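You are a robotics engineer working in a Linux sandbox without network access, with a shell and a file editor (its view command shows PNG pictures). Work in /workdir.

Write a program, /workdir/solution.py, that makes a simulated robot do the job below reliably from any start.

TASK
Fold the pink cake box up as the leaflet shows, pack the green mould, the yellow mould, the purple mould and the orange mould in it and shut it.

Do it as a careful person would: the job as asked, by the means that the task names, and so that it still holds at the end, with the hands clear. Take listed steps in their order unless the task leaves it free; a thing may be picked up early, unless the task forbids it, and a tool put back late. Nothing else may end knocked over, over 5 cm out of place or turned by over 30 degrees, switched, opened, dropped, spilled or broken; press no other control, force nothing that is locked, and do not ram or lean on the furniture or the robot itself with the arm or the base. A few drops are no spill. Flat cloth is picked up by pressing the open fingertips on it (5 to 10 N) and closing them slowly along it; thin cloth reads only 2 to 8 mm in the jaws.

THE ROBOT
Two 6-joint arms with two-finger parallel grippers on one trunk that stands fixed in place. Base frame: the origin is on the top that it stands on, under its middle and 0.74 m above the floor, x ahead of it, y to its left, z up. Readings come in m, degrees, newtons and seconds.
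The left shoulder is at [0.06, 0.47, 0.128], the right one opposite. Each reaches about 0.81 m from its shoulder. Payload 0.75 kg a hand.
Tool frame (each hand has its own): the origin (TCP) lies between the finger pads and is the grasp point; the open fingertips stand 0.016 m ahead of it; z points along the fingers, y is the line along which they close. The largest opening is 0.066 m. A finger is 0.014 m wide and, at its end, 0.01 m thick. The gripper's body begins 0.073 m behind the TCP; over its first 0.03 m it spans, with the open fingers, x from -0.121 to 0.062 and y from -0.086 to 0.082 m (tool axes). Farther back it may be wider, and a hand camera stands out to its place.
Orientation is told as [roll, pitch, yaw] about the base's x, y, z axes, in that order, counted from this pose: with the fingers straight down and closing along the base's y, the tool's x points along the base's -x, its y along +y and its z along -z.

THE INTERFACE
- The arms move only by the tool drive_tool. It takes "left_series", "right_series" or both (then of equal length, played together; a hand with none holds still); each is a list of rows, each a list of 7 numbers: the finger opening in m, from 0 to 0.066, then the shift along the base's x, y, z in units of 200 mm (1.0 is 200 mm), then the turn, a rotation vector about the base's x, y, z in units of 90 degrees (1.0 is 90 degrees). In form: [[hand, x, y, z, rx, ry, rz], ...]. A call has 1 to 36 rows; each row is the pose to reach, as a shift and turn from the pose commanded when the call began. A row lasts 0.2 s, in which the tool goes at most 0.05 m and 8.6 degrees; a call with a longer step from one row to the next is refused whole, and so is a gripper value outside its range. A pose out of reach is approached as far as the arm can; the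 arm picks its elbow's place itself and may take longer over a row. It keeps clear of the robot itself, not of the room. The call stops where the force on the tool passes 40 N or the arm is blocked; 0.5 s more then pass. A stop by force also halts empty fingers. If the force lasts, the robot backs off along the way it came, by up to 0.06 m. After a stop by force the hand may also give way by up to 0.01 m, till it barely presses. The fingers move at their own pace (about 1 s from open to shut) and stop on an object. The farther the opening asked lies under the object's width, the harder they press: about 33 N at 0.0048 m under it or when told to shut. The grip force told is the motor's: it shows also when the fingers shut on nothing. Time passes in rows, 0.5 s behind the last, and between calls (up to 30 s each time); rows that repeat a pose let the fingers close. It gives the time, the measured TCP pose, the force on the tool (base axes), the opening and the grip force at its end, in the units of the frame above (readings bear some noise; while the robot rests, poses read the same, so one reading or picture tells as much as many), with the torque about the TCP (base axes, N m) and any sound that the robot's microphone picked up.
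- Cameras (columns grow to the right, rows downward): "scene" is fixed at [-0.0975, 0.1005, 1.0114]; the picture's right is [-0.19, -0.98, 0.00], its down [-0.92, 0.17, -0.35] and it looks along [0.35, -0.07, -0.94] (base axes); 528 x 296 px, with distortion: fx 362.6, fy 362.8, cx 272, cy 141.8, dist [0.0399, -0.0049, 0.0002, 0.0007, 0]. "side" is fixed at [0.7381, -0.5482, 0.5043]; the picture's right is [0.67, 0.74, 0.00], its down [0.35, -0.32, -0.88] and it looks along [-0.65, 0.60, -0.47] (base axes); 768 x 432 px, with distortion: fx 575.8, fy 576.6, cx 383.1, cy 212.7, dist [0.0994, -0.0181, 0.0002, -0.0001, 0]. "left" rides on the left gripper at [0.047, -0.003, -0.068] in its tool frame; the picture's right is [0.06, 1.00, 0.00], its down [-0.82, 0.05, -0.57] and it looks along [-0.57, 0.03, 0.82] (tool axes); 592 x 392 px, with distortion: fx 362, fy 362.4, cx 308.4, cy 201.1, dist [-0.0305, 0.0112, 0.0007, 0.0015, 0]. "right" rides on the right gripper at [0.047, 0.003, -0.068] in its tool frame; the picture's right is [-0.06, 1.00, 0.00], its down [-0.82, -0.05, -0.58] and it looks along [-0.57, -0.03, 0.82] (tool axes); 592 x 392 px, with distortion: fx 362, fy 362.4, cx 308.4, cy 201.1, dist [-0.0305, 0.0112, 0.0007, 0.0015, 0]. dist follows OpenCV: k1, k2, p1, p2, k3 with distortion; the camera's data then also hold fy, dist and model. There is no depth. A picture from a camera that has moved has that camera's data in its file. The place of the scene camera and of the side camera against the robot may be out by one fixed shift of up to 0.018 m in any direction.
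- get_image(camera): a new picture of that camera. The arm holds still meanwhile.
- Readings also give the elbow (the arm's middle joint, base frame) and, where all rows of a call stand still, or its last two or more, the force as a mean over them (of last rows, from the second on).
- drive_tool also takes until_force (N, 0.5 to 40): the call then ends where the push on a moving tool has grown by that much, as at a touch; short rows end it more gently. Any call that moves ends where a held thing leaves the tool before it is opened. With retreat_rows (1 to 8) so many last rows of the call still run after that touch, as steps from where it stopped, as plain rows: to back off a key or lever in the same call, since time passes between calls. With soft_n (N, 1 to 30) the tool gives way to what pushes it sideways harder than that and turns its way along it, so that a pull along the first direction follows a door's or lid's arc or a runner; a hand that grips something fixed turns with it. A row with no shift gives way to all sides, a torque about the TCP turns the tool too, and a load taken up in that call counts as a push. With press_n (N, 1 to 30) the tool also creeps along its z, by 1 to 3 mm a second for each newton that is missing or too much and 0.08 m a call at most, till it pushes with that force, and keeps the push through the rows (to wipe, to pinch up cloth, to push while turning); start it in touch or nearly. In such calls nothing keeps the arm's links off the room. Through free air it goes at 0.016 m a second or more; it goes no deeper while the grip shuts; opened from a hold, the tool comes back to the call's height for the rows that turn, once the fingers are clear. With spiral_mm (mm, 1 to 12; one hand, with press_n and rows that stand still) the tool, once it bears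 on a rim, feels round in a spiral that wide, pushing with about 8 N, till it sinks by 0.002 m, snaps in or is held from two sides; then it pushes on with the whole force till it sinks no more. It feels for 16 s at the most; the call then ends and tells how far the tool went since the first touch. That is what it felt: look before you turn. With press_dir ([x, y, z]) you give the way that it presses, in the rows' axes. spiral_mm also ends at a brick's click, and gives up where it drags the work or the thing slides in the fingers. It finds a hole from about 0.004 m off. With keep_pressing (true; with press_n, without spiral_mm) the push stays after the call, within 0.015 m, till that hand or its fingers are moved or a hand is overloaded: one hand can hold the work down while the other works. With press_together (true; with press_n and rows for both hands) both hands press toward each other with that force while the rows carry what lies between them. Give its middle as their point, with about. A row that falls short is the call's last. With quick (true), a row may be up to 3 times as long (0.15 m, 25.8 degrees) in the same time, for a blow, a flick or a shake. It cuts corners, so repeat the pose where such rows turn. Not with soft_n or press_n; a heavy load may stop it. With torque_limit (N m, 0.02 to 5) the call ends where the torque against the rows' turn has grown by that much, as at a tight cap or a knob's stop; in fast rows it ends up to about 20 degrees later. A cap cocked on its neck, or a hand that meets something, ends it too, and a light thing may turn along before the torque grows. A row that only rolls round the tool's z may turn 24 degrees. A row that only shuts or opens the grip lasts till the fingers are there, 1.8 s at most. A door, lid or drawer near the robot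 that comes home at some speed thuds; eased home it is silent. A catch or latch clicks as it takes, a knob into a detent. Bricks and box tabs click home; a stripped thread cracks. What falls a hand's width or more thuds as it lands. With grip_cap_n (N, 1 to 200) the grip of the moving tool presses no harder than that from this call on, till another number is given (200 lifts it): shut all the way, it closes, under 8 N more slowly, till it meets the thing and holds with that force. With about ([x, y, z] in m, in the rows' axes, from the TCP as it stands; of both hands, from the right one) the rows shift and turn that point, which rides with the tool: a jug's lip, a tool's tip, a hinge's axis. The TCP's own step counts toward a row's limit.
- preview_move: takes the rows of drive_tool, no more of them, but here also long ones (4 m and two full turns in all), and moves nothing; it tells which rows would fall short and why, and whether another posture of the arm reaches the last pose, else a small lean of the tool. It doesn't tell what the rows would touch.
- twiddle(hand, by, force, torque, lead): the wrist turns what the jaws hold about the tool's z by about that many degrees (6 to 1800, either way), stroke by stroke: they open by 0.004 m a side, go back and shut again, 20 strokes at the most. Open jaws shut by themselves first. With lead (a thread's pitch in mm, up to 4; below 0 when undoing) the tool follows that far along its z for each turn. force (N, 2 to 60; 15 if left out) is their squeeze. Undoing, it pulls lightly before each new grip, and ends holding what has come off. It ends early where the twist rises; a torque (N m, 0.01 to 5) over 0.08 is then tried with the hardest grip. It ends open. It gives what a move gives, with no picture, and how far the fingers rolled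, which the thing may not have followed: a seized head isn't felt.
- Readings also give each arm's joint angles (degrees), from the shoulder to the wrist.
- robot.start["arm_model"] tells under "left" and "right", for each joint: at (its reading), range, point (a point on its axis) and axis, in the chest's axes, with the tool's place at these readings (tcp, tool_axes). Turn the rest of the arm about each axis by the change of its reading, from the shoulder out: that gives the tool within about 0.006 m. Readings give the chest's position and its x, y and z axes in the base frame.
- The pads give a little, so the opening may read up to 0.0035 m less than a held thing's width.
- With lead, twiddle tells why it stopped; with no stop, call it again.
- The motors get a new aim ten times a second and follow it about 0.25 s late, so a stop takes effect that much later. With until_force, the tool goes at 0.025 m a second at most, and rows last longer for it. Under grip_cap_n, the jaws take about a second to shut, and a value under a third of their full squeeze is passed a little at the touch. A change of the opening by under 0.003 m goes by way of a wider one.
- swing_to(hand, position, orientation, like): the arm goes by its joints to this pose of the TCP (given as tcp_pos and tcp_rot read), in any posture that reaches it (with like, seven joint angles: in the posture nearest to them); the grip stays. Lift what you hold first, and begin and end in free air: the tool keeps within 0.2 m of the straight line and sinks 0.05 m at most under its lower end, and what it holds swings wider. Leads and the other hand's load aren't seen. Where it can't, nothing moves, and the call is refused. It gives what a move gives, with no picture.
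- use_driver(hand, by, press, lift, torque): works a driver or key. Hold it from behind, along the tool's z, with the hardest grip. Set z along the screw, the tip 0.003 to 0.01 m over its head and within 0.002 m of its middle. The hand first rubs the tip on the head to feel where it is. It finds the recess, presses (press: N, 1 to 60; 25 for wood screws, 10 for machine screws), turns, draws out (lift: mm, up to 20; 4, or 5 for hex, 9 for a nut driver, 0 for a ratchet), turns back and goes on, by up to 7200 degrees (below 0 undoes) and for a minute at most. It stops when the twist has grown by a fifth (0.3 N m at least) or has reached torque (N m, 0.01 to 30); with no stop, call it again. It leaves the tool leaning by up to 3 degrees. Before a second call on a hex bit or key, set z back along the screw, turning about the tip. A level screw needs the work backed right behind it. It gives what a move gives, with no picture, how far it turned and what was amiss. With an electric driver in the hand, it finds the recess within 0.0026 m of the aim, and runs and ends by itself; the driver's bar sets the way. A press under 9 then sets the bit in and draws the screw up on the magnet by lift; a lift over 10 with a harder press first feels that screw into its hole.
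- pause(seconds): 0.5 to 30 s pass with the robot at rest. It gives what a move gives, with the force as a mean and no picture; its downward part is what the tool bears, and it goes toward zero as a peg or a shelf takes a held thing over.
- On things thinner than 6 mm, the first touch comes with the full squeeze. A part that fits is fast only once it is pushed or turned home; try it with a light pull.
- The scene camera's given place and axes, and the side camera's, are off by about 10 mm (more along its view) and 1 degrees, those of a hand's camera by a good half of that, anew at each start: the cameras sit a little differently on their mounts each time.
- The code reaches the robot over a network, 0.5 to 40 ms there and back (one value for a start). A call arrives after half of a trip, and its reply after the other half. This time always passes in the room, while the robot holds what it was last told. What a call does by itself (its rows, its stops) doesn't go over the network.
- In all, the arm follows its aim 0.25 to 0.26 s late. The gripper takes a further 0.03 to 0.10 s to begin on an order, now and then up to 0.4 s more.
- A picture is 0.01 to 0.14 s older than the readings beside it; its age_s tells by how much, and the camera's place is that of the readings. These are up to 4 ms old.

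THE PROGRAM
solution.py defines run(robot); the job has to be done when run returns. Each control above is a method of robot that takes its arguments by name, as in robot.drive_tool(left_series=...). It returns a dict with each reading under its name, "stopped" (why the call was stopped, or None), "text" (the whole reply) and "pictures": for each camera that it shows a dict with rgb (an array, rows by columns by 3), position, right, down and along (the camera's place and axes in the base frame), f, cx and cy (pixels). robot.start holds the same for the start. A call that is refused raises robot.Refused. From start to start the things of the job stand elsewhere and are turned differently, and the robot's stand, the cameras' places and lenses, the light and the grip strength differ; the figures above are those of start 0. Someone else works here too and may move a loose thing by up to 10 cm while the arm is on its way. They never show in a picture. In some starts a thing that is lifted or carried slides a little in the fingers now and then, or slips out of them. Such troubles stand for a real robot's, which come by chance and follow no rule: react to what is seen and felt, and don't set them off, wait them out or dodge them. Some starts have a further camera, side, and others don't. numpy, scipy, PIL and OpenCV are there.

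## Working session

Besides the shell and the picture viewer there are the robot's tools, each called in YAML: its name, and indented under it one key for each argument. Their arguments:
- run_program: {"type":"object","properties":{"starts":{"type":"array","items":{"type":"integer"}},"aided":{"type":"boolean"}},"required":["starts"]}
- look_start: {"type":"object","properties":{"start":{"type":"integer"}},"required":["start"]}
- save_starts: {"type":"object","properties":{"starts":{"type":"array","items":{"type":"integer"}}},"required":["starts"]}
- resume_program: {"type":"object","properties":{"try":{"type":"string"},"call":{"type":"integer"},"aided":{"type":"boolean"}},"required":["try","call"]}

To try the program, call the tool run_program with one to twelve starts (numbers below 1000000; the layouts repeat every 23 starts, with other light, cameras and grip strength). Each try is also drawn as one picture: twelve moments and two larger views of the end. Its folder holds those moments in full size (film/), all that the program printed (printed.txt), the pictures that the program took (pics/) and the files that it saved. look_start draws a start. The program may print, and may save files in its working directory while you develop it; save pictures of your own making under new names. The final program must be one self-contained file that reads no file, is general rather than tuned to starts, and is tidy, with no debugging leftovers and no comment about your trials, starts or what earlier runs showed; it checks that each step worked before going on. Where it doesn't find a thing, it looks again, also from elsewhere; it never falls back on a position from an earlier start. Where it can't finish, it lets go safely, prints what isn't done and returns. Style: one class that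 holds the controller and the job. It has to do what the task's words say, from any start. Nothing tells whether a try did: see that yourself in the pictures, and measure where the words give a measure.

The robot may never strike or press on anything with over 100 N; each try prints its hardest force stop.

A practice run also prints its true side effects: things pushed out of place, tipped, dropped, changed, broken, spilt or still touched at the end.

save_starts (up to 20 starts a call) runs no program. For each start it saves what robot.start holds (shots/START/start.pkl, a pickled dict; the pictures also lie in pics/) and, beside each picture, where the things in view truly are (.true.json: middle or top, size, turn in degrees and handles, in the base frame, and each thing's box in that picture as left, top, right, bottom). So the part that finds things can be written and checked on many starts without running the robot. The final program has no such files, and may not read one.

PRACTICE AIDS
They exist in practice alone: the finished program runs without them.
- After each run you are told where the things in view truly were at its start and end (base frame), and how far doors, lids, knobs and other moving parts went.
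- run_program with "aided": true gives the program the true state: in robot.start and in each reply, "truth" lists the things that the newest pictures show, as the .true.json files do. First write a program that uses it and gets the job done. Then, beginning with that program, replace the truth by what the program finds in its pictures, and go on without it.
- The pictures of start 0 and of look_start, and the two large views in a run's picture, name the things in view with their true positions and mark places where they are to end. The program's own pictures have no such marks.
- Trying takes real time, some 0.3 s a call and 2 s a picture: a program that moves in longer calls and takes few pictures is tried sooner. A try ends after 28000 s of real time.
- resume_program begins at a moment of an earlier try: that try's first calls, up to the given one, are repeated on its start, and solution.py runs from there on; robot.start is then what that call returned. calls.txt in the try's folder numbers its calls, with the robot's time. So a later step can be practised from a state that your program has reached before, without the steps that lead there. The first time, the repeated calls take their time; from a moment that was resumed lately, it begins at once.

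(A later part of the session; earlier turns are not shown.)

View /workdir/tmp/v.png

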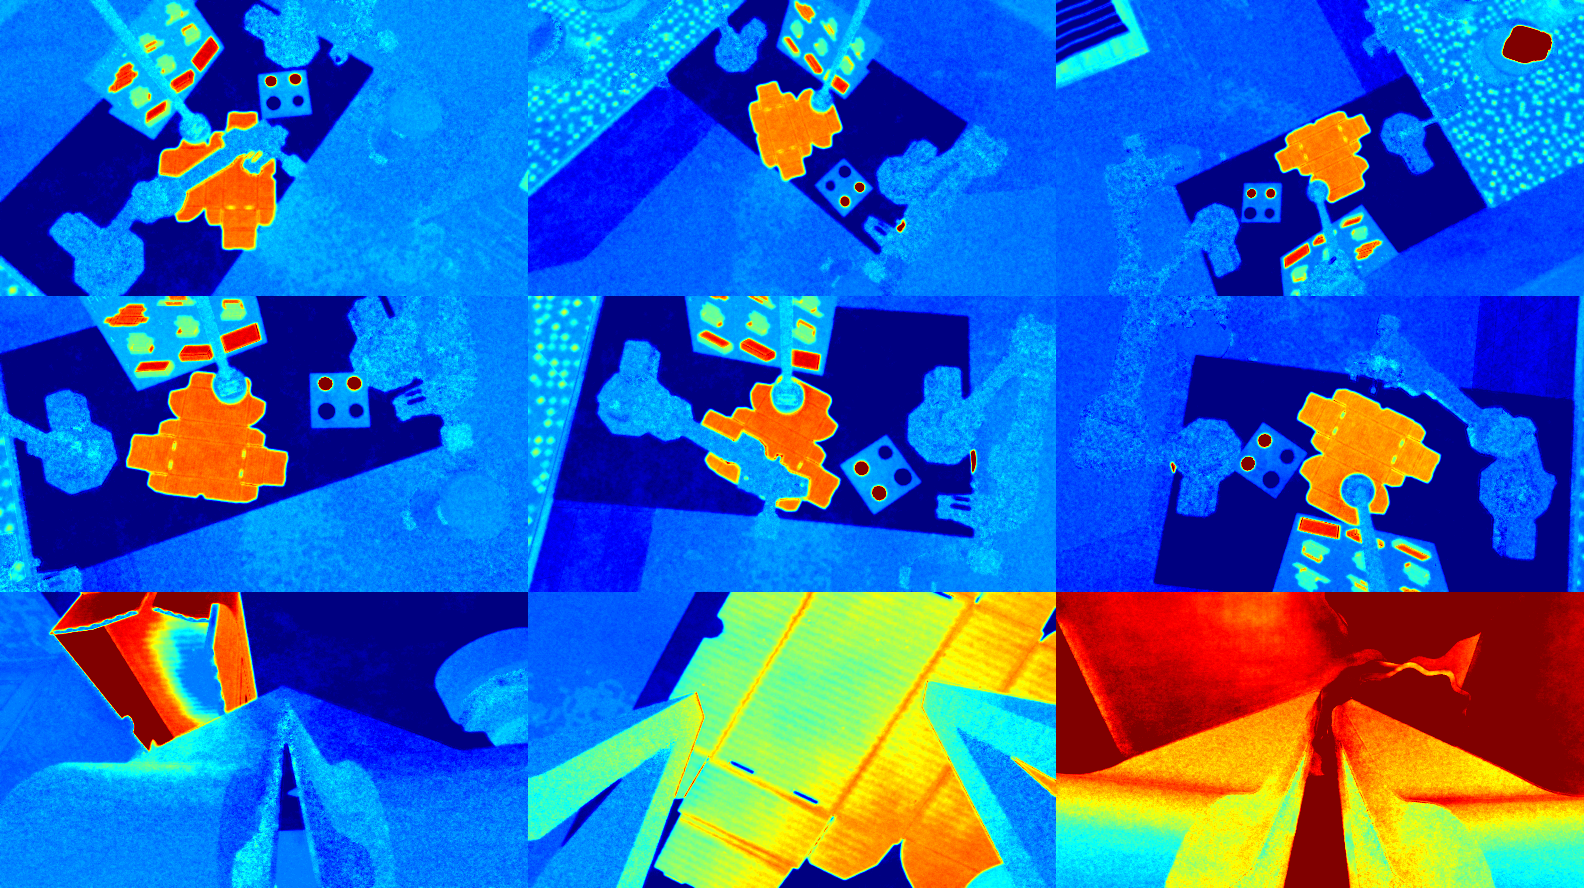

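```bash
cd /workdir/dev; cat geo.py; cat core.py
```

```text
import numpy as np, cv2, time, pickle
from itertools import product
from scipy.spatial.transform import Rotation
UP=np.array([0,0,1.]); SIDE={'left':1,'right':-1}; TIP=.016; DOWN=np.diag([-1.,1.,-1.])
def sind(a): return np.sin(np.radians(a))
def cosd(a): return np.cos(np.radians(a))
def unit(v): return np.asarray(v,float)/np.linalg.norm(v)
def rv(v): return cv2.Rodrigues(np.asarray(v,float))[0]
def turn(ax,deg): return rv(np.asarray(ax,float)*np.radians(deg))
def logR(R): return Rotation.from_matrix(R).as_rotvec()
def Rz(d): return turn(UP,d)
def rpy2R(o): return Rotation.from_euler('xyz',o,degrees=True).as_matrix()@DOWN
def R2rpy(R): return Rotation.from_matrix(R@DOWN).as_euler('xyz',degrees=True)
def frame(z,y):
    z=unit(z); y=unit(y-z*(np.asarray(y)@z)); return np.c_[np.cross(y,z),y,z]
def tilt(az,deg,roll=0):
    """the hand's body leans by deg toward azimuth az; roll 0: rail level, mount on top"""
    return Rz(az+180)@turn([0,1,0],-deg)@DOWN@Rz(roll)
J6=[0,1,3,4,5,6]
class Arm:
    def __init__(s,start,hand):
        m=start['arm_model'][hand]; P=np.array(m['point'])+start['chest position']; s.sg=SIDE[hand]
        s.sh=P[1]; s.l1=np.linalg.norm(P[3]-P[1]); s.l2=np.linalg.norm(P[5]-P[3]); s.l3=np.linalg.norm(np.array(m['tcp'])-m['point'][5])
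        s.l1,s.l2,s.l3=np.hypot(.3,.06),round(s.l2,3),round(s.l3,3)
        s.lim=np.radians(np.array(m['range'])[J6]); s.b=np.arctan2(.06,.3)
    def fk(s,q,full=False):
        R1=rv([0,0,-s.sg*q[0]]); y=R1[:,1]; el=s.sh+s.l1*(R1@[np.sin(q[1]+s.b),0,np.cos(q[1]+s.b)])
        R3=R1@rv([0,q[1]+q[2],0]); wr=el+s.l2*R3[:,2]; R4=R3@rv([0,0,-s.sg*q[3]]); R=R4@rv([0,q[4],0])@rv([0,0,-s.sg*q[5]]); p=wr+s.l3*R[:,2]
        if full: return p,R,np.array([s.sh,s.sh,el,wr,wr,wr]),np.array([-s.sg*UP,y,y,-s.sg*R3[:,2],R4[:,1],-s.sg*R[:,2]])
        return p,R
    def jac(s,q):
        p,R,P,A=s.fk(q,True); return np.r_[np.cross(A,p-P).T,A.T]
    def ik(s,p,R,near=None,flip=False):
        w=p-s.l3*R[:,2]-s.sh; az=np.arctan2(w[1],w[0]); d=min(np.linalg.norm(w),s.l1+s.l2-1e-6)
        up=np.arctan2(np.hypot(w[0],w[1]),w[2])-np.arccos(np.clip((s.l1**2+d*d-s.l2**2)/(2*s.l1*d),-1,1))
        fo=up+np.arccos((d*d-s.l1**2-s.l2**2)/(2*s.l1*s.l2)); M=(rv([0,0,az])@rv([0,fo,0])).T@R
        a,b,c=np.arctan2(M[1,2],M[0,2]),np.arccos(np.clip(M[2,2],-1,1)),np.arctan2(M[2,1],-M[2,0])
        Q=np.array([[-s.sg*az,up-s.b,fo-up+s.b,-s.sg*(a+k*np.pi),b*(1-2*k),-s.sg*(c+k*np.pi)] for k in(0,1)])
        if near is None: return (Q[int(flip)]+np.pi)%(2*np.pi)-np.pi
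        Q=near+(Q-near+np.pi)%(2*np.pi)-np.pi; return Q[np.abs(Q-near).sum(1).argmin()]
    def margin(s,q):
        return np.degrees(min((q-s.lim[:,0]).min(),(s.lim[:,1]-q).min(),abs(q[4])-.1,(q[2]-s.b-.2)*.7))
# ---- shapes (mm)
def hand_boxes(g):
    B=[(-36,36,-45,45,-122,-89),(-22,22,-86,86,-122,-89),(36,62,-13,13,-102,-74),(-121,-70,-23,23,-150,-92),(-70,-20,-15,15,-160,-135),(-30,30,-33,33,-245,-122)]
    for a,b,x,y in((0,14,8,10),(14,28,13,10.5),(28,44,19,15),(44,62,26,21),(62,89,30,25)):
        B+=[(-x,x,g/2,g/2+y,-b,-a),(-x,x,-g/2-y,-g/2,-b,-a)]
    return np.array(B,float).reshape(-1,3,2)/1e3
def box_points(B,step=.018):
    out=[];idx=[]
    for i,b in enumerate(B):
        G=np.stack(np.meshgrid(*[np.linspace(l,h,2+int((h-l)/step)) for l,h in b]),-1).reshape(-1,3)
        G=G[((G==b[:,0])|(G==b[:,1])).any(1)]; out.append(G); idx+=[i]*len(G)
    return np.vstack(out),np.array(idx)
HP,HI=box_points(hand_boxes(0))
def hand_points(p,R,g,skip=0):
    P=HP.copy(); f=HI>=6; P[f,1]+=np.where(HI[f]%2,-1,1)*g/2
    return p+P[(HI<6)|(HI>=6+2*skip)]@R.T
def to_boxes(P,p,R,B):
    X=((P-p)@R)[:,None]; d=np.maximum(B[None,:,:,0]-X,X-B[None,:,:,1]); return np.where(d.max(2)<0,d.max(2),np.linalg.norm(np.maximum(d,0),axis=2)).min()
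def to_segment(P,a,b):
    t=np.clip((P-a)@(b-a)/((b-a)@(b-a)),0,1); return np.linalg.norm(P-a-t[:,None]*(b-a),axis=1).min()
def rect(x0,x1,y0,y1): return [(x0,y0),(x1,y0),(x1,y1),(x0,y1)]
PANELS={'base':(None,(0,0),(1,0),rect(-54,54,-108,108)),'front':('base',(54.1,0),(1,0),rect(54,110.5,-105,105)),'back':('base',(-54.1,0),(-1,0),rect(-110.5,-54,-105,105)),
 'lid':('back',(-110.5,0),(-1,0),rect(-215,-110.5,-97,97)),'tuck':('lid',(-215,0),(-1,0),[(-215,93),(-247,93),(-260,88),(-265,75),(-265,-75),(-260,-88),(-247,-93),(-215,-93)])}
for k,n in((1,'+'),(-1,'-')):
    f=lambda P,j=1:[(j*x,k*y) for x,y in P]
    ear=[(57.7,105),(108.3,105),(107,130),(93,154),(61.5,154),(57.7,150.5)]
    PANELS.update({'fear'+n:('front',(0,105*k),(0,k),f(ear)),'bear'+n:('back',(0,105*k),(0,k),f(ear,-1)),'outer'+n:('base',(0,108.2*k),(0,k),f(rect(-55.6,55.6,108.2,164.3))),
     'top'+n:('outer'+n,(0,164.3*k),(0,k),f(rect(-51.5,51.5,164.3,171.1))),'inner'+n:('top'+n,(0,171.1*k),(0,k),f([(-51.5,171.1),(51.5,171.1),(49,226.5),(-49,226.5)])),
     'wing'+n:('lid',(0,97*k),(0,k),f([(-113,97),(-113.7,104),(-117,112),(-123,119.5),(-136,130),(-157,143),(-191,143),(-209,97)]))})
def placed(c,B,ang):
    """for each panel (R,t): flat box-frame point (m) -> world"""
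    T={}
    for n,(par,H,u,_) in PANELS.items():
        if par is None: T[n]=(B,c); continue
        H=np.array([*H,1.5])/1e3; Q=turn(np.cross([*u,0],UP),ang.get(n,0)); R,t=T[par]; T[n]=(R@Q,t+R@(H-Q@H))
    return T
EDGES={}
for n,v in PANELS.items():
    V=np.array(v[3])/1e3; E=np.roll(V,-1,0)-V; N=np.c_[E[:,1],-E[:,0]]/np.linalg.norm(E,axis=1)[:,None]; N*=np.sign(((V-V.mean(0))*N).sum(1))[:,None]; EDGES[n]=(N,(V*N).sum(1))
def to_panels(P,T,skip=()):
    best=(9,'')
    for n,(R,t) in T.items():
        if n in skip: continue
        X=(P-t)@R; d=np.hypot(np.maximum((X[:,:2]@EDGES[n][0].T-EDGES[n][1]).max(1),0),np.maximum(np.abs(X[:,2]-.0015)-.0015,0)).min()
        best=min(best,(d,n))
    return best
FINGERS=np.array([(x*np.interp(d,[10,28,44,62],[7,13,19,26]),y*np.interp(d,[26,44,62],[10,15,21]),-d) for d in range(0,63,2) for x,y in product((-1,0,1),repeat=2) if x or y])/1e3
def tangent(T,name,xy,Q):
    """where the shut fingertips must be to touch the panel's outer face, at its point xy"""
    R,t=T[name]; p=t+R@[xy[0]/1e3,xy[1]/1e3,0]; X=(p+FINGERS@Q.T-t)@R
    return p-R[:,2]*X[(X[:,:2]@EDGES[name][0].T-EDGES[name][1]).max(1)<.001,2].max()
if __name__=='__main__':
    import kin
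    for n in(0,5,11):
        st=pickle.load(open(f'/workdir/shots/{n}/start.pkl','rb'))
        for h in SIDE:
            A=Arm(st,h); K=kin.Kin(st,h); q=K.q0+np.random.randn(6)*.3
            p,R=A.fk(q); p2,R2=K.fk(q); q2=A.ik(np.array(st[h+'_tcp_pos']),rpy2R(st[h+'_tcp_rot']))
            print(h,A.sh,A.l2,A.l3,((p-p2)*1e3).round(1),np.degrees(logR(R@R2.T)).round(2),np.abs(A.ik(p,R)-q).max().round(5),np.degrees(q2-K.q0).round(2))
    print(tilt(90,30).round(2),len(HP))
import sys
DRY='kin' in sys.modules
L,R='left','right'; OTHER={L:R,R:L}; SG={1:'+',-1:'-'}; HAND={1:L,-1:R}
def span(a,b,step): return np.linspace(a,b,2+int(abs(b-a)/step))[1:]
class Trouble(Exception): pass
class Hinge:
    """point H, flap direction u at 0 deg, n the way it folds; lengths in mm"""
    def __init__(s,H,u,n,side=1,lean=0):
        s.H=np.array(H,float); s.u=np.array(u,float); s.n=np.array(n,float); s.ax=np.cross(s.u,s.n); s.side=side; s.lean=lean
    def pt(s,r,z,w=0): return s.H+(s.u*r+s.n*z+s.ax*w)/1e3
    def d(s,t): return s.u*cosd(t)+s.n*sind(t)
    def R(s,t,lean=None): return turn(s.ax,t)@turn(s.u,s.lean if lean is None else lean)@frame(-s.n,s.u*s.side)
    def wp(s,r,z,t,g,at=0,f=0,shut=False,w=0,lean=None):
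        """at: -1 inner finger's face, +1 outer finger's face at (r,z)"""
        return (s.pt(r,z,w)-s.d(t)*at*g/2e3,s.R(t,lean),0 if shut else g/1e3,np.array([0,0,-f]) if np.isscalar(f) else f)
    def on(s,r,a,g,**k): return s.wp(r*cosd(a),1.5+r*sind(a),a-90,g,**k)
def arc(p,R,H,ax,a,g=0,step=10):
    return [(H+turn(ax,b)@(p-H),turn(ax,b)@R,g) for b in np.linspace(0,a,2+int(abs(a)/step))[1:]]
class Ctl:
    KP=np.array([110,265,227,40,40,15.])
    def __init__(s,robot,start=None):
        s.rb=robot; s.r=robot.start; s.A={h:Arm(start or s.r,h) for h in SIDE}
        s.off={h:np.zeros(6) for h in SIDE}; s.gap={h:s.r[h+'_finger_gap'] for h in SIDE}; s.dirn={h:np.zeros(6) for h in SIDE}; s.F={h:np.zeros(3) for h in SIDE}
        s.cmd={h:None for h in SIDE}; s.q={}; s.ang={}; s.moulds=[]; s.take(s.r)
    def init(s):
        for h in SIDE: s.q[h]=s.qnow(h)
    def qnow(s,h): return s.A[h].ik(np.array(s.r[h+'_tcp_pos']),rpy2R(s.r[h+'_tcp_rot']),np.radians(np.array(s.r[h+'_joint angles'])[J6]))+s.off[h]
    def tip(s,h,q): p,R=s.A[h].fk(q); return p+TIP*R[:,2],R
    def pose(s,h): return s.tip(h,s.qnow(h))
    def aim(s,h): return s.tip(h,s.q[h])
    def ik(s,h,p,R,near=None): return s.A[h].ik(p-TIP*R[:,2],R,near)
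    def motor(s,h,q,d,f):
        p,R,P,A=s.A[h].fk(q,True)
        ms=[(1,.79,P[1]+.74*(P[2]-P[1])),(2,.32,P[2]+.53*(P[3]-P[2])),(3,.41,P[3]-.05*unit(P[3]-P[2])),(4,.115,P[4]+.047*R[:,2]),(5,.6,p+R@[-.028,0,-.095])]
        t=np.array([sum(A[j]@np.cross(c-P[j],[0,0,-9.81*m]) for k,m,c in ms if k>=j) if j in(1,2) else 0 for j in range(6)])
        band=np.array([.28,.35,.35,.2,.22,.3])+.052*np.abs(t)
        return s.A[h].fk(q-s.off[h]+np.radians(band*d-.16*t)+np.cross(A,p+TIP*R[:,2]-P)@f/s.KP)
    def take(s,r):
        if 'time' in r: s.r=r
        return r
    def sync(s,h):
        p,R=s.motor(h,s.q[h],s.dirn[h],s.F[h])
        for _ in range(3):
            if not s.take(s.rb.swing_to(hand=h,position=p.tolist(),orientation=R2rpy(R).tolist(),like=np.insert(np.degrees(s.q[h]-s.off[h]),2,0).tolist()))['stopped']: break
        s.cmd[h]=(p,R)
    def track(s,h,way,v,w):
        p0,R0=s.aim(h); g0=s.gap[h]; f0=s.F[h]; q=s.q[h]; out=[]
        for wp in way:
            p,R,g=wp[:3]; f=np.asarray(wp[3],float) if len(wp)>3 else np.zeros(3)
            p=p0 if p is None else np.asarray(p,float); R=R0 if R is None else R; g=g0 if g is None else g
            a=logR(R@R0.T); n=max(1,int(np.ceil(max(np.linalg.norm(p-p0)/(v*.2),np.degrees(np.linalg.norm(a))/(w*.2),abs(g-g0)/.012,np.linalg.norm(f-f0)/5)-1e-6)))
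            for t in np.arange(1,n+1)/n:
                q=s.ik(h,p0+t*(p-p0),rv(a*t)@R0,q); out.append((q,g0+t*(g-g0),f0+t*(f-f0)))
            p0,R0,g0,f0=p,R,g,f
        m=min(s.A[h].margin(o[0]-s.off[h]) for o in out)
        if m<2: print('  !! joint margin',h,round(m,1))
        return out
    def go(s,left=None,right=None,v=.08,w=35,hold=0,**kw):
        T={h:s.track(h,way,v,w) for h,way in((L,left),(R,right)) if way}; n=max(map(len,T.values()))
        for h,t in T.items():
            if len(t)<n:
                rows=np.array([np.r_[q,g,f] for q,g,f in[(s.q[h],s.gap[h],s.F[h])]+t]); x=np.linspace(0,len(t),n+1)[1:]
                T[h]=[(r[:6],r[6],r[7:]) for r in np.array([np.interp(x,range(len(rows)),c) for c in rows.T]).T]
        return s.play(T,hold,**kw)
    def play(s,T,hold=0,**kw):
        n=max(len(t) for t in T.values())+hold; C={}
        for h,t in T.items():
            if s.cmd[h] is None: s.sync(h)
            q=s.q[h]; d=s.dirn[h]; C[h]=[]
            for q1,g,f in t+[t[-1]]*(n-len(t)):
                d=np.clip(d+(q1-q)/np.radians(.1),-1,1); q=q1; C[h].append((*s.motor(h,q,d,f),g,q,d,f))
        i=0
        while i<n:
            r=s.take(s.rb.drive_tool(**{h+'_series':[[float(np.clip(g,0,.066)),*((p-s.cmd[h][0])/.2).tolist(),*(logR(R@s.cmd[h][1].T)/(np.pi/2)).tolist()] for p,R,g,*_ in C[h][i:i+36]] for h in C},**kw))
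            why=r['stopped']; i=min(n,i+(int(why.split('row')[1].split()[0]) if why else 36))
            for h in C: p,R,s.gap[h],s.q[h],s.dirn[h],s.F[h]=C[h][i-1]; s.cmd[h]=(p,R)
            for h in C:
                if h+' hand out of reach' in r.get('text',''): s.cmd[h]=s.cmd[h] if why else s.sync(h) or s.cmd[h]
            if why and 'left the tool' in why:
                for h in sorted(SIDE,key=lambda h:h not in C): s.sync(h)
            elif why:
                for h in C: s.q[h]=s.qnow(h); s.dirn[h]=np.zeros(6); s.F[h]=np.zeros(3)
                for h in sorted(SIDE,key=lambda h:h not in C): s.sync(h)
                raise Trouble(why)
        return True
    def clear(s,h,q,g,ang=None,skip=0,but=(),other=True):
        p,R=s.tip(h,q); P=hand_points(p,R,g,skip); J=s.A[h].fk(q,True)[2]; arm=J[2]+np.linspace(0,1,12)[:,None]*(J[3]-J[2]); T=placed(s.c,s.B,s.ang if ang is None else ang); pole=(np.zeros(3),np.array([-.03,0,.5]))
        out=[(np.hypot(np.maximum(P[:,0]-s.edge,0),np.maximum(P[:,2],0)).min(),'table'),to_panels(P,T,but),(min(to_segment(P,*pole)-.02,to_segment(arm,*pole)-.05,to_segment(P,pole[0],.05*UP)-.04),'pole'),
             (to_segment(P,s.A[h].sh-[0,0,.12],s.A[h].sh-[0,0,.05])-.093,'foot'),(to_panels(arm,T)[0]-.03,'arm-box'),
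             (np.maximum((P[:,0]-s.edge+.43)*sind(55)+P[:,2]*cosd(55),P[:,2]-.26).min(),'leaflet')]
        out+=[(np.hypot(np.maximum(np.linalg.norm(P[:,:2]-m[:2],axis=1)-.022,0),np.maximum(P[:,2]-m[2]-.011,0)).min(),'mould') for m in s.moulds if 'mould' not in but]
        if other:
            o=OTHER[h]; Jo=s.A[o].fk(s.q[o],True)[2]
            out+=[(to_boxes(P,*s.aim(o),hand_boxes(s.gap[o])),'hand'),(to_segment(P,Jo[2],Jo[3])-.035,'arm'),(to_boxes(arm,*s.aim(o),hand_boxes(s.gap[o]))-.035,'forearm')]
        return min(out)
    def rate(s,h,way,angs=None,skip=2,but=(),other=True):
        q=None; m=99; c=(9,'')
        for i,wp in enumerate(way):
            q=s.ik(h,wp[0],wp[1],q); m=min(m,s.A[h].margin(q-s.off[h])); c=min(c,s.clear(h,q,wp[2],angs and {**s.ang,**angs[i]},skip,but,other))
        return round(m),round(c[0]*1e3),c[1]
    def choose(s,tag,h,make,options,enough=(12,12),**k):
        best=None
        for o in options:
            r=s.rate(h,make(*o),**k); v=min(r[0]/enough[0],r[1]/enough[1])
            if best is None or v>best[0]: best=(v,o,r)
            if v>=1: break
        if DRY or best[0]<.6: print('   ',tag,h,*best[1:],'!!'*int(best[0]<.5))
        return best[1]
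    def travel(s,h,wp):
        a=s.q[h]; b=s.ik(h,*wp[:2]); g=wp[2]; lim=s.A[h].lim+s.off[h][:,None]; best=None
        def up(q,z):
            p,R=s.tip(h,q); r=s.ik(h,np.r_[p[:2],max(z,p[2])],R,q); r[2]=max(r[2],.5); return np.clip(r,lim[:,0]+.05,lim[:,1]-.05)
        ends=[(s.tip(h,q)[0],s.clear(h,q,x)[0]-.002) for q,x in((a,s.gap[h]),(b,g))]
        def slack(q,x): c=s.clear(h,q,x); return c[0]-min(.02,*[e+.15*np.linalg.norm(s.tip(h,q)[0]-p) for p,e in ends]),c[1]
        def routes():
            for z in(0,.06,.1,.15,.2,.26,.32): yield[a,up(a,z),up(b,z),b]
            for x,y,z in((.36,.3,.15),(.36,.3,.28),(.2,.3,.28),(.3,.2,.33)):
                m=s.ik(h,np.array([x,y*SIDE[h],z]),DOWN)
                for za,zb in product((0,.1,z),repeat=2): yield[a,up(a,za),m,up(b,zb),b]
        for V in routes():
            Q=[];G=[]; last=len(V)-2
            for k,(u,v) in enumerate(zip(V,V[1:])):
                (p0,R0),(p1,R1)=s.tip(h,u),s.tip(h,v); n=int(np.ceil(max(np.linalg.norm(p1-p0)/.045,np.abs(v-u).max()/.26,np.linalg.norm(logR(R1@R0.T))/.26)-1e-6))
                if n: T=np.arange(1,n+2)/(n+1); Q+=list(u+(v-u)*((T+(1-np.cos(np.pi*T))/2)/2)[:,None]); G+=list(s.gap[h]+(g-s.gap[h])*(T if k==1 else 0*T+(k>0)))
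            if not Q: return
            c=(9,'')
            for u,v,x in zip([a]+Q,Q,G):
                c=min(c,*[slack(u+(v-u)*t,x) for t in(.33,.67,1)])
                if best and c[0]<=best[0][0]: break
            if best is None or c[0]>best[0][0]: best=(c,Q,G)
            if c[0]>=0: break
        c,Q,G=best
        if c[0]<0: print('  !! travel clearance',h,c)
        G[-1]=g; s.play({h:[(q,x,np.zeros(3)) for q,x in zip(Q,G)]},quick=True)
    def pic(s,c): return s.take(s.rb.get_image(camera=c))['pictures'][c]
    def W(s,x,y,z): return s.c+s.B@np.array([x,y,z])/1e3
    def HG(s,x,y,u,**k): return Hinge(s.W(x,y,0),s.B@[*u,0],UP,**k)
    def back(s,h,d,g):
        s.go(**{h:[(None,None,g)]}); p,R=s.aim(h); s.go(**{h:[(p-R[:,2]*d,R,g)]},v=.15)
    def park(s,h): s.travel(h,(np.array([.33,SIDE[h]*.34,.2]),DOWN,.066))
    def holdway(s,x,y,az,t,roll,P=14,z=3):
        R=s.B@tilt(az,t,roll); p=s.W(x,y,z+(7*abs(cosd(roll))+10*abs(sind(roll)))*sind(t))
        return [(p+[0,0,.014],R,0),(p,R,0),(p,R,0,[0,0,-P])]
    def hold(s,h,options,P=14,rise=.014,**k):
        way=s.holdway(*s.choose('hold',h,lambda *o:s.holdway(*o)[1:2],options,**k),P=P); s.travel(h,(way[1][0]+rise*UP,*way[1][1:])); s.go(**{h:way[1:]},v=.04)
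    def chk(s,tag,h,way,**k):
        r=s.rate(h,way,**k)
        if DRY or r[0]<8 or r[1]<6: print('   ',tag,h,r,'!!'*int(r[0]<6 or r[1]<5))
    def do(s,h,way,**k): return s.go(**{h:way},**k)
    def wait(s,t): s.take(s.rb.pause(seconds=t))
    def unhold(s,h):
        p,R=s.aim(h); s.go(**{h:[(p,R,0),(p+[0,0,.015],R,0)]},v=.06)
    def guess(s,**a): s.ang.update({k.replace('P','+').replace('M','-'):v for k,v in a.items()})
```

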